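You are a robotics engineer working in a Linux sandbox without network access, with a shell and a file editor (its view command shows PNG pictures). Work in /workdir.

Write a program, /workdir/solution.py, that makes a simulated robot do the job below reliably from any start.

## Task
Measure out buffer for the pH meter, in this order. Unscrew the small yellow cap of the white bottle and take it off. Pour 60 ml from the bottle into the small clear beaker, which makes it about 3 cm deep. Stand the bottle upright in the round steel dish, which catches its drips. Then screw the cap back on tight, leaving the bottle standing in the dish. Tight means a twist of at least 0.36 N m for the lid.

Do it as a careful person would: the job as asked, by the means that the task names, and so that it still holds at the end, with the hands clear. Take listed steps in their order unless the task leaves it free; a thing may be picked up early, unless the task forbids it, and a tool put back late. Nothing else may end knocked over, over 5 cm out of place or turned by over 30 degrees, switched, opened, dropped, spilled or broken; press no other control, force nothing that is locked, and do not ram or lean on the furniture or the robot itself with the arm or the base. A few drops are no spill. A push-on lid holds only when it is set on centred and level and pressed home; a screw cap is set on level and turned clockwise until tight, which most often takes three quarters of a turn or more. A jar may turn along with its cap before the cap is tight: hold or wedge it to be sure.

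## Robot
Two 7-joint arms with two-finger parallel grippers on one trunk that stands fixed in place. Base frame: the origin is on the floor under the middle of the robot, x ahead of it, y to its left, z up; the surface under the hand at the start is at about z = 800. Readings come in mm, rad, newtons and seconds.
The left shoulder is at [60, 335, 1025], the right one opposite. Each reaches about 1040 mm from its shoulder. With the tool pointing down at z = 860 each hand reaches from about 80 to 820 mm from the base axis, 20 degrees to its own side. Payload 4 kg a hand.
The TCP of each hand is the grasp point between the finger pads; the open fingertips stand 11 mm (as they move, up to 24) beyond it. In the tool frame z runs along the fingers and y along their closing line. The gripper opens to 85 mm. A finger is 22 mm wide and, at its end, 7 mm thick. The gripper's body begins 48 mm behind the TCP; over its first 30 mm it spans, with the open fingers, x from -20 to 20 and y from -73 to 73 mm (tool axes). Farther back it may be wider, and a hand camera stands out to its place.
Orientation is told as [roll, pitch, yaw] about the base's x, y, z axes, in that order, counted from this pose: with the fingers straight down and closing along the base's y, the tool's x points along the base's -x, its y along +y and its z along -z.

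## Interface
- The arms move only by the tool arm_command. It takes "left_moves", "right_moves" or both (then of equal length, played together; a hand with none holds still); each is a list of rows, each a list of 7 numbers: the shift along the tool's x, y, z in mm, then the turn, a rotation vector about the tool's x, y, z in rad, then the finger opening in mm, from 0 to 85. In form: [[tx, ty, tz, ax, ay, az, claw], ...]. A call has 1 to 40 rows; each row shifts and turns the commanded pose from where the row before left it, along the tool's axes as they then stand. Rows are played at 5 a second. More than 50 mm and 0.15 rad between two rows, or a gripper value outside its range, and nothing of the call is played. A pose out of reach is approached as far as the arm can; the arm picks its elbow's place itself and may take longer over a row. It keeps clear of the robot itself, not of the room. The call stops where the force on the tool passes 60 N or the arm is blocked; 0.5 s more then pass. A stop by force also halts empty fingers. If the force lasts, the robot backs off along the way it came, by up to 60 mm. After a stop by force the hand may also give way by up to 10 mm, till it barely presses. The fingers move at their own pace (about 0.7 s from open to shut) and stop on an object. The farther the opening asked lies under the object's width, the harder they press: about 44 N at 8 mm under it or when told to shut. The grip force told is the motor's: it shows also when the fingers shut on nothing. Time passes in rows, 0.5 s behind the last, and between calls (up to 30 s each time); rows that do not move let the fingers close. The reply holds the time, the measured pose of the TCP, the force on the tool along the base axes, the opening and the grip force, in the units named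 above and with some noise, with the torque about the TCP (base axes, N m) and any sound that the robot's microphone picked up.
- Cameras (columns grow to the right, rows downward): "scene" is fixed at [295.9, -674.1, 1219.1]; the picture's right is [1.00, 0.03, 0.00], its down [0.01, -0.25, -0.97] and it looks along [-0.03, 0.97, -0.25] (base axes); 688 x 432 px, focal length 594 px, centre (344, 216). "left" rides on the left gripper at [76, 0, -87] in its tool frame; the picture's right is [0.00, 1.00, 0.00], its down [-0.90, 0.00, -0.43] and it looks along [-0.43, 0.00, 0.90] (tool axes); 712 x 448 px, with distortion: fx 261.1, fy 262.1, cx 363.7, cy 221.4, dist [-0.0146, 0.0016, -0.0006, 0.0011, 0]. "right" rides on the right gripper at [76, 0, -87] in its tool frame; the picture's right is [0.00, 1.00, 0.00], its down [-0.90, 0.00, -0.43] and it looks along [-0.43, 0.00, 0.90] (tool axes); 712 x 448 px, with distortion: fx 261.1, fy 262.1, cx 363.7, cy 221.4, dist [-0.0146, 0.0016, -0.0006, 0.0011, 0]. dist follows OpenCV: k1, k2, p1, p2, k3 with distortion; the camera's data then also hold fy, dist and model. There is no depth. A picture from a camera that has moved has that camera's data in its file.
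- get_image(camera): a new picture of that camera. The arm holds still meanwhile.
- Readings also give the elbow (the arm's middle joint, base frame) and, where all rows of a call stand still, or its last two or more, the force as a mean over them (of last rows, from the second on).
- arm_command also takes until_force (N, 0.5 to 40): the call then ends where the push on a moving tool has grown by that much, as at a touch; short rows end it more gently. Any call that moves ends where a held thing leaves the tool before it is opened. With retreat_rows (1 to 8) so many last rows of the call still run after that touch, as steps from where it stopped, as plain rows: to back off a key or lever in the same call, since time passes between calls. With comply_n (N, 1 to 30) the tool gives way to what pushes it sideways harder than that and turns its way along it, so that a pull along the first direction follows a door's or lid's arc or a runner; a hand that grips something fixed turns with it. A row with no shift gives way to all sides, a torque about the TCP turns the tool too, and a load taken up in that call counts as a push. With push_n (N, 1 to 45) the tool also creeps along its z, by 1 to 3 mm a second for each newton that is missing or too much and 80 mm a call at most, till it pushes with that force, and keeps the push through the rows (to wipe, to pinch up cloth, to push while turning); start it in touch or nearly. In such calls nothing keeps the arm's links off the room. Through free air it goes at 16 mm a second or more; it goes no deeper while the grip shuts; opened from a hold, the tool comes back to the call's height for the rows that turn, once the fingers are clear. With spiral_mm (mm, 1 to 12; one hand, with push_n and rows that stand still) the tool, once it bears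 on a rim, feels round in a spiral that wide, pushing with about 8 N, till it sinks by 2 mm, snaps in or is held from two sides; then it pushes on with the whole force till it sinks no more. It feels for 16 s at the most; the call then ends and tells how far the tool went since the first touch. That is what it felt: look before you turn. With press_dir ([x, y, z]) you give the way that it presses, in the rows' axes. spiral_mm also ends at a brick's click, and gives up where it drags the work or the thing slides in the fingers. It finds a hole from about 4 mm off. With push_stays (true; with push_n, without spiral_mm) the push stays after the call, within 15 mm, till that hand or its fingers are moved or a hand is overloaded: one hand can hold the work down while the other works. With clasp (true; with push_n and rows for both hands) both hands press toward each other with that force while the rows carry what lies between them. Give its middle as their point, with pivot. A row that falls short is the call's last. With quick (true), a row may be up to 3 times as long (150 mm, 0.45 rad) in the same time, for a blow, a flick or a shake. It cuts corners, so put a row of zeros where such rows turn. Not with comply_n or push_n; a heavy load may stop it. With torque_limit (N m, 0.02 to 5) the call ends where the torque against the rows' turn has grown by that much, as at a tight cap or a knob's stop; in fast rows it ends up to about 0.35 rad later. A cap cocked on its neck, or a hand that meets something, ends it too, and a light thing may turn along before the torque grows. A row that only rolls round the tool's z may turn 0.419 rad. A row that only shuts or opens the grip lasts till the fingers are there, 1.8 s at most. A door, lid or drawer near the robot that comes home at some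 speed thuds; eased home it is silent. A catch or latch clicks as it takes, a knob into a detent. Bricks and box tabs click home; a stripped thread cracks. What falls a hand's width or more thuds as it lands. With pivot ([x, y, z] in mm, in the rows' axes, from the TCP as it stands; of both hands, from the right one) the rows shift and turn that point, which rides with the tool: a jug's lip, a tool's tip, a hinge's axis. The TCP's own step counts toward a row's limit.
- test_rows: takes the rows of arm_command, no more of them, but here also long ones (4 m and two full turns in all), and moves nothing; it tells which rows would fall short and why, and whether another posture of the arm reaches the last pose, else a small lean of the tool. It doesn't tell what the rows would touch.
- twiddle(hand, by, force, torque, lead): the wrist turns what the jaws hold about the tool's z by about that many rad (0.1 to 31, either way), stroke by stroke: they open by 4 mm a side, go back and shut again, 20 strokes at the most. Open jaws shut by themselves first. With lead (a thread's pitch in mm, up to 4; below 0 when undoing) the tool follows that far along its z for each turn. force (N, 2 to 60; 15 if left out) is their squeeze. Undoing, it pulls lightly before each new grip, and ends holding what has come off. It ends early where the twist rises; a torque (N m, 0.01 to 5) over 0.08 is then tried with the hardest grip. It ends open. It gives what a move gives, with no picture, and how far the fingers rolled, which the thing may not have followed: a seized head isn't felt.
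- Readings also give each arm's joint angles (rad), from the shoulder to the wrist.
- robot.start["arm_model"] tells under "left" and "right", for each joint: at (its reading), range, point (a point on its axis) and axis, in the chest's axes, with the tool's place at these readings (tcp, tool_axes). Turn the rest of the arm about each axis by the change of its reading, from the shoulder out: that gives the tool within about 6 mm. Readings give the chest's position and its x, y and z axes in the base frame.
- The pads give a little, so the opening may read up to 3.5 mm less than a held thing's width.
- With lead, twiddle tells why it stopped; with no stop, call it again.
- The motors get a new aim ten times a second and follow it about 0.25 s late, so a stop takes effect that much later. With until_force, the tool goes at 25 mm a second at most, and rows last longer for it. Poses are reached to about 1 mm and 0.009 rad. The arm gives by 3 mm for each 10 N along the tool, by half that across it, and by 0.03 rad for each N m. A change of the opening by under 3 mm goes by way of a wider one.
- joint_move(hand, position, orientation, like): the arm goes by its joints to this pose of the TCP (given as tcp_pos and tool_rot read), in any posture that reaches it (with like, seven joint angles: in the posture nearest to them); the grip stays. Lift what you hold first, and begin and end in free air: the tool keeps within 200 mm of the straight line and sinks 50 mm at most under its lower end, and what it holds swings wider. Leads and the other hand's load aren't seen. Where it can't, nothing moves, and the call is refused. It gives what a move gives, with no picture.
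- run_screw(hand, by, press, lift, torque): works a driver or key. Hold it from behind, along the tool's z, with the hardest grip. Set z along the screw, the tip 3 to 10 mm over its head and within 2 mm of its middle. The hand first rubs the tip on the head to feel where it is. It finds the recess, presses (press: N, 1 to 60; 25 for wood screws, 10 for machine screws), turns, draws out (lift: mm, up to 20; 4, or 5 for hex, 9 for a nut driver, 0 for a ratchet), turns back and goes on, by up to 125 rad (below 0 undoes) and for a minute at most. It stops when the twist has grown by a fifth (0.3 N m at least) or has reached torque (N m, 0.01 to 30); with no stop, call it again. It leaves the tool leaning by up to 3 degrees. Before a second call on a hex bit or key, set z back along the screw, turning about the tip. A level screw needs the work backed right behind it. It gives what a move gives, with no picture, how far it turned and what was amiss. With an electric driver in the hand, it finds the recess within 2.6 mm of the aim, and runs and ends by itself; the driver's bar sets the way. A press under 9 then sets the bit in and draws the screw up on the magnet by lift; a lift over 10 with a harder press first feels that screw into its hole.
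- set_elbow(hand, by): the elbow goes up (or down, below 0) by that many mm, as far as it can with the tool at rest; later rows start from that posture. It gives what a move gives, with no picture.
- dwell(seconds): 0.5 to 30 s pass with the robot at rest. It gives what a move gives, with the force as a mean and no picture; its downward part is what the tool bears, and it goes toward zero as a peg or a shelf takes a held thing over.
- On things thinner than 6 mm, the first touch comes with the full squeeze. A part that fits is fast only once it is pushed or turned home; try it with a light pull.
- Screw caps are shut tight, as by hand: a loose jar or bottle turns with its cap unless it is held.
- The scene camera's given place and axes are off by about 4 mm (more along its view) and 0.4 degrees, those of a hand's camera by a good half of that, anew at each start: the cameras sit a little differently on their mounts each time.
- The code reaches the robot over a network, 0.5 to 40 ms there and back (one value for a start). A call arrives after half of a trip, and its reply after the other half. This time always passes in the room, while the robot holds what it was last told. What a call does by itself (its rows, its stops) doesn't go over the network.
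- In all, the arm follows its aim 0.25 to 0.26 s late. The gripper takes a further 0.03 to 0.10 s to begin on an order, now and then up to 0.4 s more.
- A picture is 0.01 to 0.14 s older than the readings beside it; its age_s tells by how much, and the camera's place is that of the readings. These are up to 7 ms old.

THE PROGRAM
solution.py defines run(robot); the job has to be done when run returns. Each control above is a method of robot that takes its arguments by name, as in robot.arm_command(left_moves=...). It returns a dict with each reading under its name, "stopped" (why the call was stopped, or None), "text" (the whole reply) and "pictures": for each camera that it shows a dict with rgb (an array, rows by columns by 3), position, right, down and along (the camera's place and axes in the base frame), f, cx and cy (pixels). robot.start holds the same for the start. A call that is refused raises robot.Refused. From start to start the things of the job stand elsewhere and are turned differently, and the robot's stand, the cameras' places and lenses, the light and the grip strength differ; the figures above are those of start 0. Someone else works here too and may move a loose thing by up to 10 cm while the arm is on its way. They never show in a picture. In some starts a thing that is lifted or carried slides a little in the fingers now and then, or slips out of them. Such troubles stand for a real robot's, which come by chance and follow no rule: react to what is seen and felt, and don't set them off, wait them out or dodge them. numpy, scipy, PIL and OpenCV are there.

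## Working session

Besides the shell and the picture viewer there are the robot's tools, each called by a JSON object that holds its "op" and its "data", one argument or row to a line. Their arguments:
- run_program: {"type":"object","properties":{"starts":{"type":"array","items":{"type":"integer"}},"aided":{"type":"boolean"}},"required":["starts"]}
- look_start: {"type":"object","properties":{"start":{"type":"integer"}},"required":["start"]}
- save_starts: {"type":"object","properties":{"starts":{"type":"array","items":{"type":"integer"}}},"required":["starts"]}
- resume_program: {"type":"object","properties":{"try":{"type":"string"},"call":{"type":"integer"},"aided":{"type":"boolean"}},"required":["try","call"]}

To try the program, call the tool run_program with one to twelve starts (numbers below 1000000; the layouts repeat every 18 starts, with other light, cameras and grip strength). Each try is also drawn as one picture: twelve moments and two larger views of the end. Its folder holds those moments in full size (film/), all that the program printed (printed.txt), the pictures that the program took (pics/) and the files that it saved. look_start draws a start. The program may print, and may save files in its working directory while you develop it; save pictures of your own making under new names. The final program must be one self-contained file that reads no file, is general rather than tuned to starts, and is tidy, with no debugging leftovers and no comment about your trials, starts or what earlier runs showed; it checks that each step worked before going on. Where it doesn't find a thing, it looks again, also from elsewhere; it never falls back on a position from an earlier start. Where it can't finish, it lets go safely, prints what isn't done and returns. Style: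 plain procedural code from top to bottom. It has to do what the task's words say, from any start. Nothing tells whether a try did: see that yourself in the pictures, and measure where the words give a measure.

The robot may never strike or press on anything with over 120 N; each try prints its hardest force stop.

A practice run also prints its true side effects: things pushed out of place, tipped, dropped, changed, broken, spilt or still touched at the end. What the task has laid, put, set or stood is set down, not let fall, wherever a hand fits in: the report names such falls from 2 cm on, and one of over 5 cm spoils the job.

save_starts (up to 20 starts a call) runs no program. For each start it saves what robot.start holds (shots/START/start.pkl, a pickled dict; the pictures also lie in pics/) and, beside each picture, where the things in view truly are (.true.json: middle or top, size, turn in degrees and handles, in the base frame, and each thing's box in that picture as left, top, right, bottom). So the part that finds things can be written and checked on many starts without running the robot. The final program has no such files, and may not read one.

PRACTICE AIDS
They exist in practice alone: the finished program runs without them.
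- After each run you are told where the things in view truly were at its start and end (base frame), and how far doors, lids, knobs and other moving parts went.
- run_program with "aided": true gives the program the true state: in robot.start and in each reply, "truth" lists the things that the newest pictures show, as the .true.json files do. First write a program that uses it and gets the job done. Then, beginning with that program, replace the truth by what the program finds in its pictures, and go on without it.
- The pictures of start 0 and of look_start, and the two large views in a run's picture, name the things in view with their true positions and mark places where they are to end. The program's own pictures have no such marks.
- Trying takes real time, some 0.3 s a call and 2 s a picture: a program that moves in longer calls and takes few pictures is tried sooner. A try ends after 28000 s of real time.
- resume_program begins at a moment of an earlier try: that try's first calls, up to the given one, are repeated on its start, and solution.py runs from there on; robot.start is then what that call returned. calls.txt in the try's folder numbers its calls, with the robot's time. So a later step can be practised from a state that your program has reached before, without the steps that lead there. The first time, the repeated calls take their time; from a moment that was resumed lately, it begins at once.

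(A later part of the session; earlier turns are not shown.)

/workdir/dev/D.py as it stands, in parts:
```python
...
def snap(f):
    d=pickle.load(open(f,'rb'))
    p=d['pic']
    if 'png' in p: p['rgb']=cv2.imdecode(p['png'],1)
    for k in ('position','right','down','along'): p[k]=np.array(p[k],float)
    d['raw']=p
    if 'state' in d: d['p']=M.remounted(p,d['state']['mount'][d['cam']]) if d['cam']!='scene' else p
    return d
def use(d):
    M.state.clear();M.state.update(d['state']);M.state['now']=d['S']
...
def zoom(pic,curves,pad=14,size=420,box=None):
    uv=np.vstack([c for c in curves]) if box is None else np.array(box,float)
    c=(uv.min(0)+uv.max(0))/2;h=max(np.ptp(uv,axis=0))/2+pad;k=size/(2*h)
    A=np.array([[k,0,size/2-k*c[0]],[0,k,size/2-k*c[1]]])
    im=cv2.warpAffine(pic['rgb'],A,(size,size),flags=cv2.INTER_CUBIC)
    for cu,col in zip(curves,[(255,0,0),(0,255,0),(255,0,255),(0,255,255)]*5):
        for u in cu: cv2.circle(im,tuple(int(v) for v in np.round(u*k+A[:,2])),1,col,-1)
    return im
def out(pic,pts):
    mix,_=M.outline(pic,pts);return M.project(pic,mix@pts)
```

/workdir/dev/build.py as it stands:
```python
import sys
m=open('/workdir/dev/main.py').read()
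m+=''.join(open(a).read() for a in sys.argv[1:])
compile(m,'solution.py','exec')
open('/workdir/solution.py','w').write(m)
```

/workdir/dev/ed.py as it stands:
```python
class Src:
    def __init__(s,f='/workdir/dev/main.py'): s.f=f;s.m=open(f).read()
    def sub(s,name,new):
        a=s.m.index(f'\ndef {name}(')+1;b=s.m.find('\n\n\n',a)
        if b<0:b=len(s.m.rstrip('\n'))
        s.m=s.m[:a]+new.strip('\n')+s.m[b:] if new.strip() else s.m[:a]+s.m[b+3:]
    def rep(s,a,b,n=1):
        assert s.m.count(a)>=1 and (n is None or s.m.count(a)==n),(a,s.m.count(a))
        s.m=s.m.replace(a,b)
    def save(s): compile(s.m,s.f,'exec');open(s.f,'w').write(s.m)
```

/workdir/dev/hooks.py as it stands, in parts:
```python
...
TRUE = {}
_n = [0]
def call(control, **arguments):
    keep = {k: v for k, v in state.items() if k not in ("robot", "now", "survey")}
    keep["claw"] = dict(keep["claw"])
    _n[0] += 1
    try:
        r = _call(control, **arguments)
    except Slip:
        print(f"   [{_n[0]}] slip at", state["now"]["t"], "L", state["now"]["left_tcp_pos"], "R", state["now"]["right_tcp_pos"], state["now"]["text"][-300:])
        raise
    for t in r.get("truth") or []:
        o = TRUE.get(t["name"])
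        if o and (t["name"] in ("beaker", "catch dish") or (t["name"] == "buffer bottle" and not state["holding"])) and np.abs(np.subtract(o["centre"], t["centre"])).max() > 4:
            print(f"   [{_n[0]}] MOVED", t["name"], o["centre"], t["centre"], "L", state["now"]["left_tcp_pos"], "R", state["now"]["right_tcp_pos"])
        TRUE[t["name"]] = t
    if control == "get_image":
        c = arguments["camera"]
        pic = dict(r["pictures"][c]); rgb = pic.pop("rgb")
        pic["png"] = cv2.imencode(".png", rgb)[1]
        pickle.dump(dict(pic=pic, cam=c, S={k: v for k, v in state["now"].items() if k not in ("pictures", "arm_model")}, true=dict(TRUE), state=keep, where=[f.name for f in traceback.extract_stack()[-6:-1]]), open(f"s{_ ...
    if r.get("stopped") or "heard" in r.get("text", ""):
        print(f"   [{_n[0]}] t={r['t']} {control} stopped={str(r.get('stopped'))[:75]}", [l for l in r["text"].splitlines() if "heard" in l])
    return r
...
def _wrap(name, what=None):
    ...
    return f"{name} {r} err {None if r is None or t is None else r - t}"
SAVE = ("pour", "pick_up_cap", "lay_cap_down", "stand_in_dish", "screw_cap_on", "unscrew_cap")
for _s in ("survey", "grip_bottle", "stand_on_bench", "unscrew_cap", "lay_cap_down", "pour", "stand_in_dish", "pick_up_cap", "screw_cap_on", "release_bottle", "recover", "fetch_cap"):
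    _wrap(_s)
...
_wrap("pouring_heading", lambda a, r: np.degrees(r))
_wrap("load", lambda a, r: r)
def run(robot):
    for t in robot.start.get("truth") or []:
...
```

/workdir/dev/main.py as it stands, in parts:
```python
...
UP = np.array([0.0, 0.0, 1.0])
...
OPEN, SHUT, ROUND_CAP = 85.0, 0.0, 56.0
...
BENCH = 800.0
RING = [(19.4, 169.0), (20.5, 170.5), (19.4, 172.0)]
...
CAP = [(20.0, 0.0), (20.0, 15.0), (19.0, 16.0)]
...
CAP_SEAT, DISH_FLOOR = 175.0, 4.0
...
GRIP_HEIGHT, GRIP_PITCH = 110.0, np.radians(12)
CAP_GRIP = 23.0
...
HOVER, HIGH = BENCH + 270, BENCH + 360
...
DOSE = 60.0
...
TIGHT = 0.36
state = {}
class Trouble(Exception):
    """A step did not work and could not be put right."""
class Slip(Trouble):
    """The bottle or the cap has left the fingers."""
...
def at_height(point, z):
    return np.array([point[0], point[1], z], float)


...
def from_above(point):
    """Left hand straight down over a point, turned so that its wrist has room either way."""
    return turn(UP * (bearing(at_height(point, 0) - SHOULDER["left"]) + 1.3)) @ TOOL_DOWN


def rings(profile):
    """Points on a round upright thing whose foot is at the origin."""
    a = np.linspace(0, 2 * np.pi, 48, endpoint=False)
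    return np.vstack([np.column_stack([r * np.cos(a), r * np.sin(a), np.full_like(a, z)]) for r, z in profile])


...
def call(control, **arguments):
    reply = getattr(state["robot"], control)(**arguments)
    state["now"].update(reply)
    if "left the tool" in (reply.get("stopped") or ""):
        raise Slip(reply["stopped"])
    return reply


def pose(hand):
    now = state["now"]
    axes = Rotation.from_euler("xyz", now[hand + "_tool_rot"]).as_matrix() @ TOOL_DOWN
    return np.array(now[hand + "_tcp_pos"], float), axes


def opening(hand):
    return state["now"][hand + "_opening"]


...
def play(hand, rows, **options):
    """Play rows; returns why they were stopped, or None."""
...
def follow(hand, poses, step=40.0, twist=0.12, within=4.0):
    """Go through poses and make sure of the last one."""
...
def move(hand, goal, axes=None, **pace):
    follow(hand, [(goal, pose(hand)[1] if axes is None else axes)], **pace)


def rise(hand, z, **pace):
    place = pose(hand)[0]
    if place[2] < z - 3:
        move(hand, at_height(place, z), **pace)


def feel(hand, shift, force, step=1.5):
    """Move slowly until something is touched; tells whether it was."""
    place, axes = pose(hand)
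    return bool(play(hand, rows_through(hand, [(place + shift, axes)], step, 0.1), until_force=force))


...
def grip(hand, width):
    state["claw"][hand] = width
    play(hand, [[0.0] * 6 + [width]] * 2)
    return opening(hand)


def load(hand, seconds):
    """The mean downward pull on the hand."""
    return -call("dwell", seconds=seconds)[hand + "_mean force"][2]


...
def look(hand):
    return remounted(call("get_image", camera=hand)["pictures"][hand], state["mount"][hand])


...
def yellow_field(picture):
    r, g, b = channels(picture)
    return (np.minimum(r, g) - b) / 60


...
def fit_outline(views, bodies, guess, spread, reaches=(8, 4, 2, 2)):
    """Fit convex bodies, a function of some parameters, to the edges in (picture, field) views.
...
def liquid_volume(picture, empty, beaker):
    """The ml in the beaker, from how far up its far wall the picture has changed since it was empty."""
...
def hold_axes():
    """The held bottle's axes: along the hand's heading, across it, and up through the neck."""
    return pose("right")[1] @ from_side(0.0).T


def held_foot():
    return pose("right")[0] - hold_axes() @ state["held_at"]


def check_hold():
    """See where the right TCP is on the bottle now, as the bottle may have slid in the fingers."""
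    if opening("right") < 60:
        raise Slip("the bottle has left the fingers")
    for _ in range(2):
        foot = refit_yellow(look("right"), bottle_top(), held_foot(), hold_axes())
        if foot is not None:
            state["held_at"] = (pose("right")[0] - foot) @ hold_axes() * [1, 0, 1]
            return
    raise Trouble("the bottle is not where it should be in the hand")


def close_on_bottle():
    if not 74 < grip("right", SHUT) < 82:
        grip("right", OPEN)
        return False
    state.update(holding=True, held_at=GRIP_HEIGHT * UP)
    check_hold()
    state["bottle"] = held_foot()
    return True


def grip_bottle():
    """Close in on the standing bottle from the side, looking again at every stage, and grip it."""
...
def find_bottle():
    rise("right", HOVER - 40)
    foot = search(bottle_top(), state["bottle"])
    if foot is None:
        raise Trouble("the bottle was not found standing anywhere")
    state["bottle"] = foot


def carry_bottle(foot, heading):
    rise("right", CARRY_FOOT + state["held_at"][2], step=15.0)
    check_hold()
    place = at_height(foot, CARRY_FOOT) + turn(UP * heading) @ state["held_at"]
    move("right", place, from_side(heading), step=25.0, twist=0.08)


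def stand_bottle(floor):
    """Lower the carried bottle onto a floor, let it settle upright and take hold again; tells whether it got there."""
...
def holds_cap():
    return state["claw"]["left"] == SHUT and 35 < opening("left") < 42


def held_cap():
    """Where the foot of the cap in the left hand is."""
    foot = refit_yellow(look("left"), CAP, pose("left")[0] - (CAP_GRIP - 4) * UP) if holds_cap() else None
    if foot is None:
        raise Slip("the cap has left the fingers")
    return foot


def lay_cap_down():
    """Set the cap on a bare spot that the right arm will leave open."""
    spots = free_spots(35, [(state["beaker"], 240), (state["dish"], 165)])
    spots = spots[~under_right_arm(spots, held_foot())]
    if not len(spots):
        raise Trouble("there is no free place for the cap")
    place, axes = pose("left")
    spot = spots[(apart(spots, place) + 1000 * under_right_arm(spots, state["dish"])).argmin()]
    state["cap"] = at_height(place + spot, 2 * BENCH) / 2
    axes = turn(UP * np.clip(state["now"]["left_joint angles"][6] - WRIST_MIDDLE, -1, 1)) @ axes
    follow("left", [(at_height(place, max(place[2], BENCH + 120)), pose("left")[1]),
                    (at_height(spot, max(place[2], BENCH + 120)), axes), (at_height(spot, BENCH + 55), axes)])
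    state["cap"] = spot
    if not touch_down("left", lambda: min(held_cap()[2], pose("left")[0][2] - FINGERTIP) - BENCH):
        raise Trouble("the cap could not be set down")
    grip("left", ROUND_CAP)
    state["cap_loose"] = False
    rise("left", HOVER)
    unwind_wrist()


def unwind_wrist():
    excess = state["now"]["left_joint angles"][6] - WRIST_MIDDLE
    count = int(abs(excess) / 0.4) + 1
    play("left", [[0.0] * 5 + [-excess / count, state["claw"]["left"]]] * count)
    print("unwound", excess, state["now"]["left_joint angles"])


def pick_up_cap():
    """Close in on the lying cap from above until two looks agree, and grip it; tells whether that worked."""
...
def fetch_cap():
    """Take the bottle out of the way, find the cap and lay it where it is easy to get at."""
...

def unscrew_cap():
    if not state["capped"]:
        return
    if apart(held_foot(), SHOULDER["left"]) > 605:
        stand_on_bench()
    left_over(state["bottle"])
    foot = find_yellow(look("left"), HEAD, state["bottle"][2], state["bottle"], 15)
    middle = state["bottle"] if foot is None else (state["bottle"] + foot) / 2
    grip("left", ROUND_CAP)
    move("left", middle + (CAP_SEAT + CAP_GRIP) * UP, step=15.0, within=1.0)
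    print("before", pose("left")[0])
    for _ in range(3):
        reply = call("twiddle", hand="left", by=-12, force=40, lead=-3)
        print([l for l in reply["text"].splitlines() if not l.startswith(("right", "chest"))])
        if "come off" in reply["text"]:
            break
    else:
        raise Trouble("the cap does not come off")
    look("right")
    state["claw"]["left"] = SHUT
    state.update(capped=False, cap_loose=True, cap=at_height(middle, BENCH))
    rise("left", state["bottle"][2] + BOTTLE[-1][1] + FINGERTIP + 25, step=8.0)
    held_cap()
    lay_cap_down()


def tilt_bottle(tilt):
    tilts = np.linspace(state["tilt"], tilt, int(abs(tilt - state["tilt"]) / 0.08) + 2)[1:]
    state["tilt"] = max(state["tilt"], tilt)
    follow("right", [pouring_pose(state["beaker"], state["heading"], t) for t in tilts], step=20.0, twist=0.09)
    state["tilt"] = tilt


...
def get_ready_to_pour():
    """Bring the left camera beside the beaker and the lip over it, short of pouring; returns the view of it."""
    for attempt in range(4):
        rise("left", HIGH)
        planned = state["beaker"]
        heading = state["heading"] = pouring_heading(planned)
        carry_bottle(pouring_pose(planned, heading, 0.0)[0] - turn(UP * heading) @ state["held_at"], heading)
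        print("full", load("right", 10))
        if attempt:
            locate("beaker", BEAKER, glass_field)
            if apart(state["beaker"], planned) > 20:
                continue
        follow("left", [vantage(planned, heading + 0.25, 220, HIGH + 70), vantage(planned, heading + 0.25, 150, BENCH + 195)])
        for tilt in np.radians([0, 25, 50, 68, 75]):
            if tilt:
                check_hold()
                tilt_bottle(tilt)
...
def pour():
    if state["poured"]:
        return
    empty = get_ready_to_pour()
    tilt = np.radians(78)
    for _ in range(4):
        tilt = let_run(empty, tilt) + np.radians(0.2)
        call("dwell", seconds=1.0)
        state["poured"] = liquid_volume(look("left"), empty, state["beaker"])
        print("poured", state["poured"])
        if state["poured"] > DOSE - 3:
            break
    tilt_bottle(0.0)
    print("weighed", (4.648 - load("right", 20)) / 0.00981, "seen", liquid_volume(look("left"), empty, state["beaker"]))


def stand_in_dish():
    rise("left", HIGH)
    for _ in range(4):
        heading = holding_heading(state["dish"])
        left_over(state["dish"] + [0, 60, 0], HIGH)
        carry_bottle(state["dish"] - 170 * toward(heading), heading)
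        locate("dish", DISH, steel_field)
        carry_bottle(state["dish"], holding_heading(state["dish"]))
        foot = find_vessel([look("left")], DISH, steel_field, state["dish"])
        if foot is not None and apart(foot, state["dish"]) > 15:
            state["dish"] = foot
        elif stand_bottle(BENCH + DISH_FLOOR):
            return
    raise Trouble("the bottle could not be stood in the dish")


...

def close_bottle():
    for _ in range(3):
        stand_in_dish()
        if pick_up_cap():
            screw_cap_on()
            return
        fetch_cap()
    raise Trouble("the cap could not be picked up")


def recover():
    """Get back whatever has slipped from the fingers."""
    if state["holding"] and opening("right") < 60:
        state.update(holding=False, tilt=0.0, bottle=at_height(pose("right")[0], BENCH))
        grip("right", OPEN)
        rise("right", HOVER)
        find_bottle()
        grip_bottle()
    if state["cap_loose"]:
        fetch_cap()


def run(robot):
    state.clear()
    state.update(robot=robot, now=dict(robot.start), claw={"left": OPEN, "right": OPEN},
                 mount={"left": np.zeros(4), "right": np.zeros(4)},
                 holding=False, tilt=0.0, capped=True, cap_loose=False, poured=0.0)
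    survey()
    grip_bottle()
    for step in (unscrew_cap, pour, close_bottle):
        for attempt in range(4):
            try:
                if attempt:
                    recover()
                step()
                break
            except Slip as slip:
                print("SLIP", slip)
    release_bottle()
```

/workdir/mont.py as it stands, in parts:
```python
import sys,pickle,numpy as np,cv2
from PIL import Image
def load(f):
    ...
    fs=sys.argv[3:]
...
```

```bash
cd /workdir && ls runs/009_start0 | head -20; tail -n 32 runs/009_start0/printed.txt | cut -c1-700; python3 - <<'E'
import pickle,glob
f=sorted(glob.glob('/workdir/runs/009_start0/s*_*.pkl'))[-1]
d=pickle.load(open(f,'rb'))
for k in ('lid','buffer bottle','beaker','catch dish'): print(d['true'].get(k))
E
```

```text
calls.txt
film
film.png
pics
printed.txt
s002_right.pkl
s004_left.pkl
s006_right.pkl
s008_left.pkl
s012_right.pkl
s014_right.pkl
s016_right.pkl
s018_right.pkl
s021_right.pkl
s023_right.pkl
s025_left.pkl
s033_left.pkl
s037_left.pkl
s045_left.pkl
s046_right.pkl
[162] t=200.6 screw_cap_on
   [170] t=210.2 arm_command stopped=stopped in row 24 (left hand): the force on the tool changed by as much as  []
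cap touches at [-0.32  1.24  2.07] [-0.9, 0.2, 0.7]
   [172] t=240.9 twiddle stopped=the twist at the wrist rose to the torque asked for []
t: 240.9
left_tcp_pos: [363.4, 190.8, 1002.8]
left_tool_rot: [-0.003, 0.009, 0.36]
left_ft_force: [0.2, -0.2, -0.1]
left_mean force: [-0.06, -0.2, 0.02]
left_moment: [0.01, -0.05, 0.01]
left_opening: 58.4
left_grip_force: 0.0
left_joint angles: [-0.569, 0.339, -1.269, 1.857, 0.337, 1.201, 1.972]
left_elbow: [170.6, 410.9, 1425.9]
right_tcp_pos: [363.6, 188.1, 914.7]
right_tool_rot: [0.038, 1.361, -1.093]
right_ft_force: [-1.2, 0.2, 0.0]
right_mean force: [-0.54, 0.43, 0.04]
right_moment: [0.01, -0.03, 0.05]
right_opening: 79.3
right_grip_force: 43.0
right_joint angles: [-0.103, 1.447, -1.22, 1.649, -0.321, 0.504, 1.941]
right_elbow: [471.5, -381.7, 1082.6]
chest position: [0.1, -0.1, 1024.8]
chest axes: [[1.0, 0.0, 0.0], [0.0, 1.0, 0.0], [0.0, 0.0, 1.0]]
fingers rolled: 4.555
strokes: 4
stopped: the twist at the wrist rose to the torque asked for
cap now at [-0.22  2.04 -0.63]
   qL=[-0.658, 0.265, -1.342, 1.688, 0.253, 1.396, 2.061] qR=[-0.103, 1.447, -1.22, 1.649, -0.321, 0.504, 1.941]
[175] t=243.3 release_bottle
   qL=[-0.654, 0.267, -1.34, 1.686, 0.255, 1.4, 2.059] qR=[-0.316, 1.127, -1.304, 1.604, -0.394, 0.817, 1.731]
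{'name': 'lid', 'centre': [363.0, 190.0, 987.0], 'size': [40.0, 40.0, 16.0], 'yaw': -142.0, 'tilt': 0, 'foot_top_z': [979.0, 995.0]}
{'name': 'buffer bottle', 'centre': [363.0, 190.0, 898.0], 'size': [80.0, 80.0, 188.0], 'yaw': 88.0, 'tilt': 0, 'foot_top_z': [804.0, 992.0]}
{'name': 'beaker', 'centre': [500.0, -23.0, 835.0], 'size': [52.0, 52.0, 70.0], 'yaw': 68.0, 'tilt': 0, 'foot_top_z': [800.0, 870.0]}
{'name': 'catch dish', 'centre': [364.0, 182.0, 823.0], 'size': [190.0, 190.0, 46.0], 'yaw': 122.0, 'tilt': 0, 'foot_top_z': [800.0, 846.0]}
```

```bash
cd /workdir/dev && cat > t11.py <<'E'
from D import *
from main import *
def cap_gap(picture):
    def body(p):
        return [rings(RING + [(r, z + CAP_SEAT + p[3]) for r, z in CAP]) @ hold_axes().T + p[:3]]
    fit, support = fit_outline([(picture, yellow_field(picture))], body, [*held_foot(), 0], [3, 3, 3, 5], (20, 10, 5, 3, 2))
    return fit, support, body(fit)[0]
ims=[]
for R in sys.argv[1:]:
  for f in sorted(glob.glob(f'../runs/{R}/s*_right.pkl')):
    d=snap(f)
    if 'screw_cap_on' in d['where'] or ('close_on_bottle' in d['where'] and d['state']['capped']):
        use(d)
        fit,s,b=cap_gap(d['p'])
        print(f,d['where'][-3:],fit[:3]-held_foot(),fit[3].round(2),round(s,2))
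        ims.append(zoom(d['p'],[out(d['p'],b)],pad=40))
cv2.imwrite('../pics/m.png',np.hstack(ims[:4])[...,::-1])
E
python3 t11.py 009_start0 009_start1 009_start2
```

```text
../runs/009_start0/s169_right.pkl ['g', 'screw_cap_on', 'look'] [ 0.97  0.43 -0.05] -4.51 0.42
../runs/009_start0/s171_right.pkl ['g', 'screw_cap_on', 'look'] [ 2.65 -1.51  0.57] 2.21 0.58
../runs/009_start0/s175_right.pkl ['g', 'screw_cap_on', 'look'] [ 2.07 -0.84  0.23] -0.75 0.92
```

View /workdir/pics/m.png

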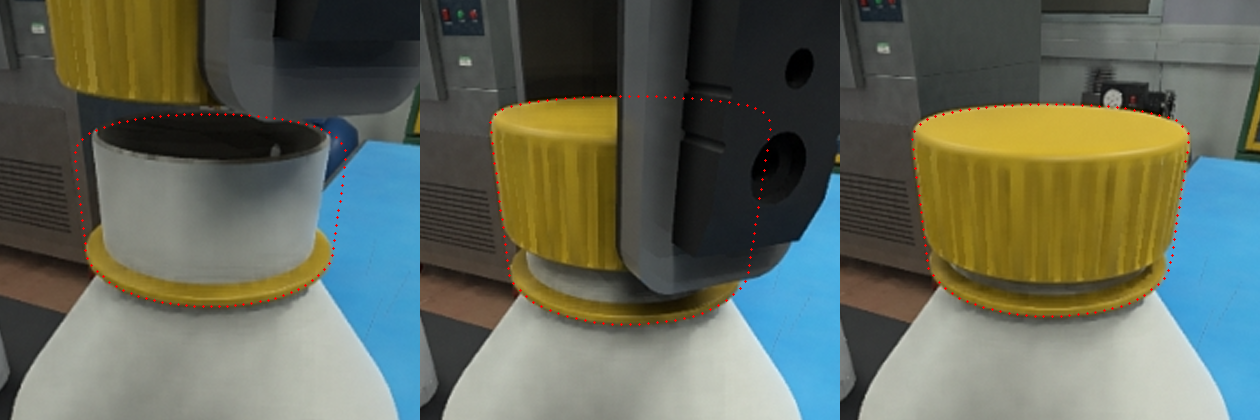

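```bash
cd /workdir/dev && python3 - <<'E'
from ed import Src
s=Src()
s.sub('screw_cap_on','''
def set_cap_on():
    """Centre the held cap over the neck and lower it until it rests on the thread."""
    check_hold()
    seat = held_foot() + CAP_SEAT * UP
    place, axes = pose("left")
    clear = seat[2] + CAP_GRIP + 35
    state["cap"] = at_height(place + seat, 2 * BENCH) / 2
    follow("left", [(at_height(place, clear), axes), (at_height(seat, clear), from_above(seat))], within=1.5)
    state["cap"] = at_height(seat, BENCH)
    home = seat + pose("left")[0] - held_cap()
    move("left", home + 18 * UP, step=15.0, within=0.7)
    touched = feel("left", -24 * UP, 4.0, step=1.0)
    print("cap touches at", pose("left")[0] - home, home - seat)
    if touched and pose("left")[0][2] > home[2] + 7:
        play("left", [[0.0] * 6 + [SHUT]] * 3, push_n=8, spiral_mm=4)
    if not touched or pose("left")[0][2] > home[2] + 7:
        raise Trouble("the cap does not go onto the neck")


def screw_cap_on():
    """Turn the cap until it is well past tight; tells whether it got there and is seated."""
    state.update(capped=True, cap_loose=False, bottle=held_foot())
    for _ in range(2):
        reply = call("twiddle", hand="left", by=12, force=30, torque=1.5 * TIGHT, lead=3)
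        tight = "torque asked for" in (reply["stopped"] or "")
        if tight:
            break
    grip("left", ROUND_CAP)
    rise("left", HOVER)
    gap = cap_gap()
    if gap is None:
        state.update(capped=False, cap_loose=True)
        raise Slip("the cap has left the neck")
    return tight and gap < 1.0
''')
s.rep('''def lay_cap_down():''','''def cap_gap():
    """How far the cap stands above its seat on the held bottle, or None if it is not on the neck."""
    def head(p):
        return [rings(RING + [(r, CAP_SEAT + p[3] + z) for r, z in CAP]) @ hold_axes().T + p[:3]]

    picture = look("right")
    fit, support = fit_outline([(picture, yellow_field(picture))], head, [*held_foot(), 0], [3, 3, 3, 5], (20, 10, 5, 3, 2))
    return fit[3] if support > 0.6 else None


def lay_cap_down():''')
s.sub('close_bottle','''
def close_bottle():
    for _ in range(4):
        if state["capped"]:
            unscrew_cap()
        if not state["in_dish"]:
            stand_in_dish()
        if not pick_up_cap():
            fetch_cap()
            continue
        set_cap_on()
        if screw_cap_on():
            return
    raise Trouble("the cap could not be screwed on tight")
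''')
s.rep('''        elif stand_bottle(BENCH + DISH_FLOOR):
            return
''','''        elif stand_bottle(BENCH + DISH_FLOOR):
            state["in_dish"] = True
            return
''')
s.rep('''def carry_bottle(foot, heading):
''','''def carry_bottle(foot, heading):
    state.update(standing=False, in_dish=False)
''')
s.rep('state.update(holding=True, held_at=GRIP_HEIGHT * UP)','state.update(holding=True, standing=True, held_at=GRIP_HEIGHT * UP)')
s.sub('recover','''
def recover():
    """Get back to holding the bottle upright, with the cap on it or on the bench."""
    if state["holding"] and opening("right") < 60:
        state.update(holding=False, tilt=0.0, in_dish=False, bottle=at_height(pose("right")[0], BENCH))
        grip("right", OPEN)
        rise("right", HOVER)
        find_bottle()
    if not state["holding"]:
        grip_bottle()
    if state["tilt"]:
        tilt_bottle(0.0)
    if holds_cap():
        rise("left", HOVER, step=15.0)
        lay_cap_down()
    if state["cap_loose"]:
        fetch_cap()


def persist(step):
    """Run a step, putting things right and starting it over when it goes wrong; tells whether it was done."""
    for attempt in range(4):
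        try:
            if attempt and step is not survey:
                recover()
            step()
            return True
        except (Trouble, state["robot"].Refused) as trouble:
            print(f"Trouble: {trouble}")
    return False


def let_go():
    """Set down whatever is still held, and take the hands away."""
    for needed, step in ((lambda: state["tilt"], lambda: tilt_bottle(0.0)),
                         (holds_cap, lay_cap_down),
                         (lambda: state["holding"] and not state["standing"], stand_on_bench),
                         (lambda: state["holding"] and state["standing"], release_bottle),
                         (lambda: True, lambda: rise("left", HIGH))):
        try:
            if needed():
                step()
        except (Trouble, state["robot"].Refused) as trouble:
            print(f"Trouble while letting go: {trouble}")
''')
s.sub('run','''
def run(robot):
    state.clear()
    state.update(robot=robot, now=dict(robot.start), claw={"left": OPEN, "right": OPEN},
                 mount={"left": np.zeros(4), "right": np.zeros(4)},
                 holding=False, standing=True, in_dish=False, tilt=0.0, capped=True, cap_loose=False, poured=0.0)
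    steps = [(survey, "finding the things"), (take_bottle, "gripping the bottle"), (unscrew_cap, "taking the cap off"),
             (pour, "pouring"), (close_bottle, "standing the bottle in the dish and capping it")]
    while steps and persist(steps[0][0]):
        steps.pop(0)
    let_go()
    if steps:
        print("Not done: " + ", ".join(name for _, name in steps))
    elif abs(state["poured"] - DOSE) > 6:
        print(f"Not done: the beaker holds about {state['poured']:.0f} ml instead of {DOSE:.0f}")
    else:
        print(f"Done: about {state['poured']:.0f} ml poured, and the bottle stands capped in the dish")
''')
s.rep('''def unscrew_cap():
''','''def take_bottle():
    if not state["holding"]:
        grip_bottle()


def unscrew_cap():
''')
s.rep('''        print([l for l in reply["text"].splitlines() if not l.startswith(("right", "chest"))])
''','')
s.rep('''    print("before", pose("left")[0])
''','')
s.rep('''    look("right")
    state["claw"]["left"] = SHUT''','''    state["claw"]["left"] = SHUT''')
s.rep('''        print("full", load("right", 10))
''','')
s.rep('''    print("weighed", (4.648 - load("right", 20)) / 0.00981, "seen", liquid_volume(look("left"), empty, state["beaker"]))
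''','')
s.rep('''    print("unwound", excess, state["now"]["left_joint angles"])
''','')
s.sub('load','')
s.save()

h=Src('/workdir/dev/hooks.py')
h.rep('_wrap("load", lambda a, r: r)\n','_wrap("cap_gap", lambda a, r: r)\n_wrap("unwind_wrist", lambda a, r: state["now"]["left_joint angles"])\n')
h.rep('''    if r.get("stopped") or''','''    if control == "twiddle":
        print(f"   [{_n[0]}] twiddle from", _p0, "to", r["left_tcp_pos"], r["left_opening"], r["text"].split("chest axes")[-1].splitlines()[1:], r["left_joint angles"][6], TRUE.get("lid"))
    elif r.get("stopped") or''')
h.rep('''    _n[0] += 1
''','''    _n[0] += 1
    _p0 = state["now"]["left_tcp_pos"]
''')
h.rep('"screw_cap_on", "unscrew_cap")','"set_cap_on", "unscrew_cap", "recover")')
h.rep('"pick_up_cap", "screw_cap_on", "release_bottle"','"pick_up_cap", "set_cap_on", "screw_cap_on", "release_bottle"')
h.save()
E
cd .. && python3 dev/build.py dev/hooks.py && python3 -c "import solution" && python3 -m pyflakes dev/main.py
```

```text
python3.13: No module named pyflakes
```

```bash
cd /workdir && python3 dev/build.py dev/hooks.py && python3 -c "import solution; print('ok')" && grep -n "^def " dev/main.py | tail -30
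```

```text
ok
601:def check_hold():
613:def close_on_bottle():
623:def grip_bottle():
657:def find_bottle():
665:def carry_bottle(foot, heading):
673:def stand_bottle(floor):
693:def stand_on_bench():
707:def release_bottle():
717:def holds_cap():
721:def held_cap():
729:def cap_gap():
739:def lay_cap_down():
760:def unwind_wrist():
766:def pick_up_cap():
789:def fetch_cap():
808:def take_bottle():
813:def unscrew_cap():
836:def tilt_bottle(tilt):
843:def nod_bottle(tilt):
851:def get_ready_to_pour():
881:def let_run(empty, tilt):
907:def pour():
922:def stand_in_dish():
939:def set_cap_on():
958:def screw_cap_on():
975:def close_bottle():
990:def recover():
1008:def persist(step):
1021:def let_go():
1035:def run(robot):
```

{"op": "run_program", "data": {
  "starts": [0,1,2],
  "aided": true
}}

```text
start 0: the program ran to its end; ended at 280 s after 271 calls; force stops 0; side effects: buffer bottle is still touched; picture: runs/010_start0/film.png
truly, at the start (base frame, mm): buffer bottle middle [310.0, -81.0, 894.0], turned 93.0 degrees; beaker middle [500.0, -23.0, 835.0], turned 68.0 degrees; catch dish middle [418.0, 197.0, 823.0], turned 122.0 degrees; lid middle [310.0, -81.0, 983.0], turned 93.0 degrees; shoulder pad middle [640.0, 213.0, 806.0]; shoulder pad middle [640.0, 23.0, 806.0]; shade card middle [630.0, 410.0, 802.0], turned -90.0 degrees; brass eyelet middle [600.0, -130.0, 802.0], turned 90.0 degrees; needle detector sense dial middle [809.0, 88.0, 872.0], turned to 0.0 degrees (shut 0.0, open 60.0)
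truly, at the end (base frame, mm): buffer bottle middle [380.0, -409.0, 985.0], turned 55.0 degrees; catch dish middle [418.0, 197.0, 823.0], turned 122.0 degrees; leather tab middle [590.0, -330.0, 802.0], turned -90.0 degrees; tread block middle [630.0, -460.0, 806.0], turned -87.0 degrees; tread block middle [630.0, -550.0, 806.0], turned -95.0 degrees; leather tab middle [660.0, -330.0, 802.0], turned -90.0 degrees; lid middle [320.0, 328.0, 808.0], turned 173.0 degrees; shoulder pad middle [640.0, 213.0, 806.0]; shade card middle [630.0, 410.0, 802.0], turned -90.0 degrees
truly, parts that move: needle detector sense dial turns from 0 (shut) to 60 (open) degrees: 0 at the start, 0 to 0 on the way, 0 at the end; needle detector power switch turns from -7 (shut) to 7 (open) degrees: -7 at the start, -7 to -7 on the way, -7 at the end; inspection bench second door turns from 0 (shut) to 100 (open) degrees: 0 at the start, 0 to 0 on the way, 0 at the end; eyelet press ram slides from 0 (shut) to 42 (open) mm: -0 at the start, -0 to -0 on the way, -0 at the end
tilt 1
[132] t=138.3 pick_up_cap
[143] t=147.7 lay_cap_down
   [145] held_cap [ 0.69 -0.22 21.75] tilt 0
   [147] held_cap [ 1.1  -0.16 21.54] tilt 0
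   [148] t=155.1 arm_command stopped=stopped in row 7 (left hand): the force on the tool changed by as much as w []
   [149] held_cap [ 1.09 -0.09 21.57] tilt 0
   [152] unwind_wrist [1.866, -0.721, 0.97, 1.915, 0.586, 1.662, 1.827]
[152] t=158.9 stand_in_dish
   [165] t=175.7 arm_command stopped=stopped in row 10 (right hand): the force on the tool changed by as much as []
   [171] t=179.0 held_at [ -1.25   0.   110.46] open 79.3 tilt 0
[171] t=179.0 pick_up_cap
[174] t=182.2 fetch_cap
   [177] unwind_wrist [1.73, -0.552, 0.937, 1.632, 0.449, 1.829, 1.625]
[182] t=194.1 pick_up_cap
[195] t=205.2 lay_cap_down
   [197] held_cap [ 0.92  0.19 21.2 ] tilt 0
   [199] held_cap [ 1.32 -0.15 21.45] tilt 0
   [200] t=212.2 arm_command stopped=stopped in row 9 (left hand): the force on the tool changed by as much as w []
   [201] held_cap [ 1.24 -0.41 21.29] tilt 0
   [205] unwind_wrist [1.716, -0.574, 1.033, 1.911, 0.489, 1.557, 1.854]
[205] t=216.8 stand_in_dish
   [212] t=225.3 held_at [  3.03   0.   112.39] open 78.1 tilt 1
   [218] t=234.6 arm_command stopped=stopped in row 9 (right hand): the force on the tool changed by as much as  []
   [219] t=234.6 held_at [  5.33   0.   112.18] open 77.3 tilt 1
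   [224] t=237.9 held_at [ -0.16   0.   110.54] open 77.3 tilt 0
[224] t=237.9 pick_up_cap
[227] t=241.3 fetch_cap
   [230] unwind_wrist [1.609, -0.475, 0.949, 1.634, 0.391, 1.778, 1.674]
[235] t=252.8 pick_up_cap
[246] t=262.5 lay_cap_down
   [248] held_cap [ 0.79 -0.23 22.48] tilt 0
   [250] held_cap [ 1.06  0.04 22.38] tilt 0
   [251] t=269.5 arm_command stopped=stopped in row 9 (left hand): the force on the tool changed by as much as w []
   [252] held_cap [ 0.93 -0.32 22.21] tilt 0
   [255] unwind_wrist [1.614, -0.517, 1.021, 1.918, 0.435, 1.51, 1.859]
[255] t=273.3 stand_in_dish
Trouble: the bottle is not where it should be in the hand
[260] t=276.6 recover
[260] t=276.6 stand_in_dish
Trouble: the bottle is not where it should be in the hand
[263] t=277.5 recover
[263] t=277.5 stand_in_dish
Trouble: the bottle is not where it should be in the hand
[266] t=278.4 recover
[266] t=278.4 stand_in_dish
Trouble: the bottle is not where it should be in the hand
[269] t=279.2 stand_on_bench
Trouble while letting go: the bottle is not where it should be in the hand
Not done: standing the bottle in the dish and capping it

start 1: the program ran to its end; ended at 210 s after 196 calls; force stops 0; side effects: none; picture: runs/010_start1/film.png
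truly, at the start (base frame, mm): buffer bottle middle [485.0, 203.0, 894.0], turned 14.0 degrees; beaker middle [527.0, 15.0, 835.0], turned 44.0 degrees; catch dish middle [391.0, 467.0, 823.0], turned 81.0 degrees; lid middle [485.0, 203.0, 983.0], turned 14.0 degrees; brass eyelet middle [600.0, -80.0, 802.0], turned 90.0 degrees; shoulder pad middle [640.0, 73.0, 806.0]; brass eyelet middle [630.0, -125.0, 802.0], turned 90.0 degrees; brass eyelet middle [600.0, -170.0, 802.0], turned 90.0 degrees
truly, at the end (base frame, mm): buffer bottle middle [391.0, 465.0, 898.0], turned 16.0 degrees; beaker middle [527.0, 15.0, 835.0], turned 44.0 degrees; catch dish middle [391.0, 467.0, 823.0], turned 81.0 degrees; lid middle [320.0, -109.0, 808.0], turned -88.0 degrees; shade card middle [630.0, 460.0, 802.0], turned -90.0 degrees; shoulder pad middle [640.0, 263.0, 806.0]; calibration tile middle [620.0, 590.0, 806.0], turned 90.0 degrees; needle detector power switch middle [817.0, 343.0, 867.0], turned to -7.0 degrees (shut -7.0, open 7.0)
truly, parts that move: hardness tester power switch turns from -7 (shut) to 7 (open) degrees: -7 at the start, -7 to -7 on the way, -7 at the end; needle detector sense dial turns from 0 (shut) to 60 (open) degrees: 0 at the start, 0 to 0 on the way, 0 at the end; eyelet press ram slides from 0 (shut) to 42 (open) mm: -0 at the start, -0 to -0 on the way, -0 at the end; needle detector power switch turns from -7 (shut) to 7 (open) degrees: -7 at the start, -7 to -7 on the way, -7 at the end; colour meter read button slides from 0 (shut) to 3 (open) mm: -0 at the start, -0 to -0 on the way, -0 at the end
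[0] t=0.0 survey
   [6] calibrate right True [ 2.98  0.82 -1.25 -2.76]
   [8] calibrate left True [ 1.66  0.38 -4.96  0.36]
[8] t=22.2 grip_bottle
   [12] find_yellow buffer bottle [486.03 198.51 799.98] err [ 1.03 -4.49 -0.02]
   [14] find_yellow buffer bottle [485.03 199.81 799.96] err [ 0.03 -3.19 -0.04]
   [29] t=45.2 held_at [  0.74  -0.   110.71] open 79.2 tilt 0
[29] t=45.2 unscrew_cap
   [36] twiddle from [484.7, 202.9, 997.7] to [483.7, 202.9, 1006.4] 39.5 ['fingers rolled: -5.428', 'strokes: 3', 'stopped: it has come off its thread and is still held'] -3.002 {'name': 'lid', 'centre': [484.0, 203.0, 992.0], 'size': [40.0, 40.0, 16.0], 'yaw': -30.0, 'tilt': 0, 'foot_top_z': [984.0, 1000.0]}
   [38] held_cap [-0.03  0.35 20.76] tilt 0
[38] t=75.1 lay_cap_down
   [40] held_cap [-0.33  0.27 21.29] tilt 0
   [42] held_cap [ 0.06  0.35 20.86] tilt 0
   [43] t=83.0 arm_command stopped=stopped in row 9 (left hand): the force on the tool changed by as much as w []
   [44] held_cap [ 0.01  0.26 20.93] tilt 0
   [47] unwind_wrist [0.581, 0.639, -0.946, 1.121, 0.513, 1.606, 0.942]
[47] t=90.9 pour
   [48] pouring_heading 105.00000000000001
   [66] find_vessel beaker [529.55  10.15 800.  ] err [ 2.55 -4.85  0.  ]
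   [68] pouring_heading 105.00000000000001
pour 127.8 78.0 0.0
pour 128.7 79.0 0.0
pour 129.6 80.0 0.0
pour 130.5 81.0 0.0
pour 131.4 82.0 2.6
pour 132.3 83.0 13.1
      0.0 11.3
pour 133.2 83.0 21.1
      9.0 3.9
pour 134.1 83.4 33.5
      11.5 1.87
pour 135.0 83.4 42.6
      12.0 1.0
pour 135.9 83.4 48.3
      8.2 0.97
pour 136.8 83.4 52.4
      5.4 0.95
pour 137.7 83.4 56.7
      4.6 0.29
poured 62.414861615842334
[126] t=144.8 stand_in_dish
   [141] t=165.4 arm_command stopped=stopped in row 13 (right hand): the force on the tool changed by as much as []
   [148] t=170.2 held_at [ -0.79  -0.   110.84] open 79.1 tilt 0
[148] t=170.2 pick_up_cap
Trouble: the left hand did not get to [ 320. -109.  920.]: it fell short
[159] t=181.3 recover
[159] t=181.3 pick_up_cap
Trouble: the left hand did not get to [ 320. -109.  920.]: it fell short
[170] t=188.9 recover
[170] t=188.9 pick_up_cap
Trouble: the left hand did not get to [ 320. -109.  920.]: it fell short
[181] t=196.5 recover
[181] t=196.5 pick_up_cap
Trouble: the left hand did not get to [ 320. -109.  920.]: it fell short
[192] t=204.1 release_bottle
Not done: standing the bottle in the dish and capping it

start 2: the program ran to its end; ended at 237 s after 188 calls; force stops 0; side effects: none; picture: runs/010_start2/film.png
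truly, at the start (base frame, mm): buffer bottle middle [340.0, -261.0, 894.0], turned 25.0 degrees; beaker middle [559.0, -156.0, 835.0], turned 98.0 degrees; catch dish middle [365.0, 52.0, 823.0], turned 82.0 degrees; lid middle [340.0, -261.0, 983.0], turned 25.0 degrees; shoulder pad middle [640.0, -27.0, 806.0]; shoulder pad middle [640.0, 163.0, 806.0]
truly, at the end (base frame, mm): buffer bottle middle [359.0, 63.0, 898.0], turned 43.0 degrees; beaker middle [559.0, -156.0, 835.0], turned 98.0 degrees; catch dish middle [365.0, 52.0, 823.0], turned 82.0 degrees; lid middle [359.0, 63.0, 988.0], turned -21.0 degrees; shoulder pad middle [640.0, -27.0, 806.0]; brass eyelet middle [600.0, -180.0, 802.0], turned 90.0 degrees; shoulder pad middle [640.0, 163.0, 806.0]; brass eyelet middle [630.0, -225.0, 802.0], turned 90.0 degrees; brass eyelet middle [600.0, -270.0, 802.0], turned 90.0 degrees
truly, parts that move: eyelet press ram slides from 0 (shut) to 42 (open) mm: -0 at the start, -0 to -0 on the way, -0 at the end; needle detector sense dial turns from 0 (shut) to 60 (open) degrees: 0 at the start, 0 to 0 on the way, 0 at the end; needle detector power switch turns from -7 (shut) to 7 (open) degrees: -7 at the start, -7 to -7 on the way, -7 at the end
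twiddle from [319.4, -187.3, 998.8] to [319.2, -187.5, 1007.4] 39.3 ['fingers rolled: -4.904', 'strokes: 3', 'stopped: it has come off its thread and is still held'] -2.843 {'name': 'lid', 'centre': [319.0, -187.0, 991.0], 'size': [40.0, 40.0, 16.0], 'yaw': -38.0, 'tilt': 0, 'foot_top_z': [983.0, 999.0]}
   [49] held_cap [ 0.89  0.48 22.43] tilt 0
[49] t=78.3 lay_cap_down
   [51] held_cap [ 1.29 -0.21 22.55] tilt 0
   [53] held_cap [ 1.53 -0.1  22.24] tilt 0
   [54] t=86.5 arm_command stopped=stopped in row 9 (left hand): the force on the tool changed by as much as w []
   [55] held_cap [ 1.02 -0.09 22.48] tilt 0
   [58] unwind_wrist [-0.145, 0.635, -1.084, 1.201, 0.55, 1.604, 1.237]
[58] t=92.9 pour
   [59] pouring_heading 92.5
Trouble: the bottle has left the fingers
[60] t=96.5 recover
[64] t=102.3 grip_bottle
[81] t=118.3 pour
   [81] pouring_heading 92.5
   [99] t=134.4 held_at [  4.01   0.   113.45] open 76.9 tilt 75
pour 135.4 78.0 0.0
pour 136.3 79.0 0.0
pour 137.2 80.0 0.0
pour 138.2 81.0 0.0
pour 139.1 82.0 9.1
      0.0 12.32
pour 140.0 82.0 15.9
      7.3 5.65
pour 140.9 82.4 28.0
      10.3 2.74
pour 142.0 82.4 36.2
      10.1 1.99
pour 143.0 82.4 42.9
      7.1 2.03
pour 143.9 82.4 45.9
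      5.2 2.34
pour 144.8 82.8 49.8
      3.9 2.14
pour 145.8 83.2 51.9
      3.1 1.65
pour 146.7 83.6 57.8
      4.2 0.11
poured 64.00252010595963
[141] t=153.8 stand_in_dish
   [151] t=164.4 held_at [  7.06  -0.   120.37] open 76.9 tilt 4
   [154] t=171.3 arm_command stopped=stopped in row 11 (right hand): the force on the tool changed by as much as []
   [160] t=175.4 held_at [ -2.02  -0.   109.62] open 76.8 tilt 0
[160] t=175.4 pick_up_cap
[171] t=185.7 set_cap_on
   [174] held_cap [-0.1  -0.03 20.88] tilt 0
   [179] t=194.4 arm_command stopped=stopped in row 7 (left hand): the force on the tool changed by as much as w []
cap touches at [ 0.19 -0.54 13.65] [-0.2   0.01 20.88]
   [180] t=199.4 arm_command stopped=stopped in row 3 (left hand): it sank and bears again, or is held from two  []
[180] t=199.4 screw_cap_on
   [181] twiddle from [359.0, 63.1, 1005.0] to [359.6, 63.6, 1002.7] 59.0 ['fingers rolled: 4.381', 'strokes: 4', 'stopped: the twist at the wrist rose to the torque asked for'] 1.819 {'name': 'lid', 'centre': [359.0, 63.0, 988.0], 'size': [40.0, 40.0, 16.0], 'yaw': -21.0, 'tilt': 0, 'foot_top_z': [979.0, 996.0]}
   [184] cap_gap -0.9140583693431656
[184] t=230.6 release_bottle
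Done: about 64 ml poured, and the bottle stands capped in the dish
```

```bash
cd /workdir && sed -n 1,75p runs/010_start0/printed.txt | cut -c1-260
```

```text
[0] t=0.0 survey
   [6] calibrate right True [ 0.87  3.56 -8.26 -1.1 ]
   [8] calibrate left True [-0.14 -0.24  1.1   0.58]
[8] t=8.0 grip_bottle
   [25] t=28.0 held_at [ -0.27   0.   109.02] open 79.4 tilt 0
[25] t=28.0 unscrew_cap
   [32] twiddle from [310.9, -82.3, 999.1] to [309.7, -81.0, 1008.3] 39.2 ['fingers rolled: -5.079', 'strokes: 3', 'stopped: it has come off its thread and is still held'] -2.991 {'name': 'lid', 'centre': [310.0, -81.0, 992.0], 'size': [40.0, 40.0, 16.0], 'yaw
Trouble: the cap has left the fingers
[34] t=57.3 recover
[35] t=58.5 lay_cap_down
   [37] held_cap [ 1.09 -0.4  22.62] tilt 1
   [39] held_cap [ 1.71 -0.18 22.46] tilt 1
   [40] t=66.5 arm_command stopped=stopped in row 7 (left hand): the force on the tool changed by as much as w []
   [41] held_cap [ 1.15 -0.08 22.63] tilt 1
   [44] unwind_wrist [2.066, -0.908, 0.866, 1.908, 0.67, 1.848, 0.817]
[44] t=72.4 unscrew_cap
[44] t=72.4 pour
   [45] pouring_heading 105.00000000000001
pour 88.3 78.0 0.0
pour 89.2 79.0 0.0
pour 90.0 80.0 0.0
pour 91.0 81.0 0.0
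pour 91.9 82.0 11.8
      0.0 11.66
pour 92.7 82.0 21.9
      12.3 2.74
pour 93.6 82.0 29.5
      10.4 2.57
pour 94.4 82.0 31.3
      5.6 4.79
pour 95.3 82.4 37.8
      4.9 4.13
pour 96.1 82.8 37.9
      3.9 5.13
pour 97.0 83.2 49.1
      6.6 1.26
pour 97.8 83.2 57.1
      11.1 -0.11
poured 60.6638950768301
[102] t=104.5 stand_in_dish
   [115] t=119.7 arm_command stopped=stopped in row 10 (right hand): the force on the tool changed by as much as []
   [121] t=122.9 held_at [ -0.22   0.   110.15] open 79.1 tilt 0
[121] t=122.9 pick_up_cap
[124] t=126.1 fetch_cap
   [127] unwind_wrist [2.035, -0.77, 0.819, 1.63, 0.595, 2.012, 1.522]
   [129] t=130.9 held_at [  2.21   0.   112.67] open 79.1 tilt 1
[132] t=138.3 pick_up_cap
[143] t=147.7 lay_cap_down
   [145] held_cap [ 0.69 -0.22 21.75] tilt 0
   [147] held_cap [ 1.1  -0.16 21.54] tilt 0
   [148] t=155.1 arm_command stopped=stopped in row 7 (left hand): the force on the tool changed by as much as w []
   [149] held_cap [ 1.09 -0.09 21.57] tilt 0
   [152] unwind_wrist [1.866, -0.721, 0.97, 1.915, 0.586, 1.662, 1.827]
[152] t=158.9 stand_in_dish
   [165] t=175.7 arm_command stopped=stopped in row 10 (right hand): the force on the tool changed by as much as []
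   [171] t=179.0 held_at [ -1.25   0.   110.46] open 79.3 tilt 0
[171] t=179.0 pick_up_cap
[174] t=182.2 fetch_cap
   [177] unwind_wrist [1.73, -0.552, 0.937, 1.632, 0.449, 1.829, 1.625]
[182] t=194.1 pick_up_cap
[195] t=205.2 lay_cap_down
   [197] held_cap [ 0.92  0.19 21.2 ] tilt 0
   [199] held_cap [ 1.32 -0.15 21.45] tilt 0
   [200] t=212.2 arm_command stopped=stopped in row 9 (left hand): the force on the tool changed by as much as w []
   [201] held_cap [ 1.24 -0.41 21.29] tilt 0
   [205] unwind_wrist [1.716, -0.574, 1.033, 1.911, 0.489, 1.557, 1.854]
[205] t=216.8 stand_in_dish
   [212] t=225.3 held_at [  3.03   0.   112.39] open 78.1 tilt 1
   [218] t=234.6 arm_command stopped=stopped in row 9 (right hand): the force on the tool changed by as much as  []
   [219] t=234.6 held_at [  5.33   0.   112.18] open 77.3 tilt 1
   [224] t=237.9 held_at [ -0.16   0.   110.54] open 77.3 tilt 0
[224] t=237.9 pick_up_cap
[227] t=241.3 fetch_cap
   [230] unwind_wrist [1.609, -0.475, 0.949, 1.634, 0.391, 1.778, 1.674]
[235] t=252.8 pick_up_cap
```

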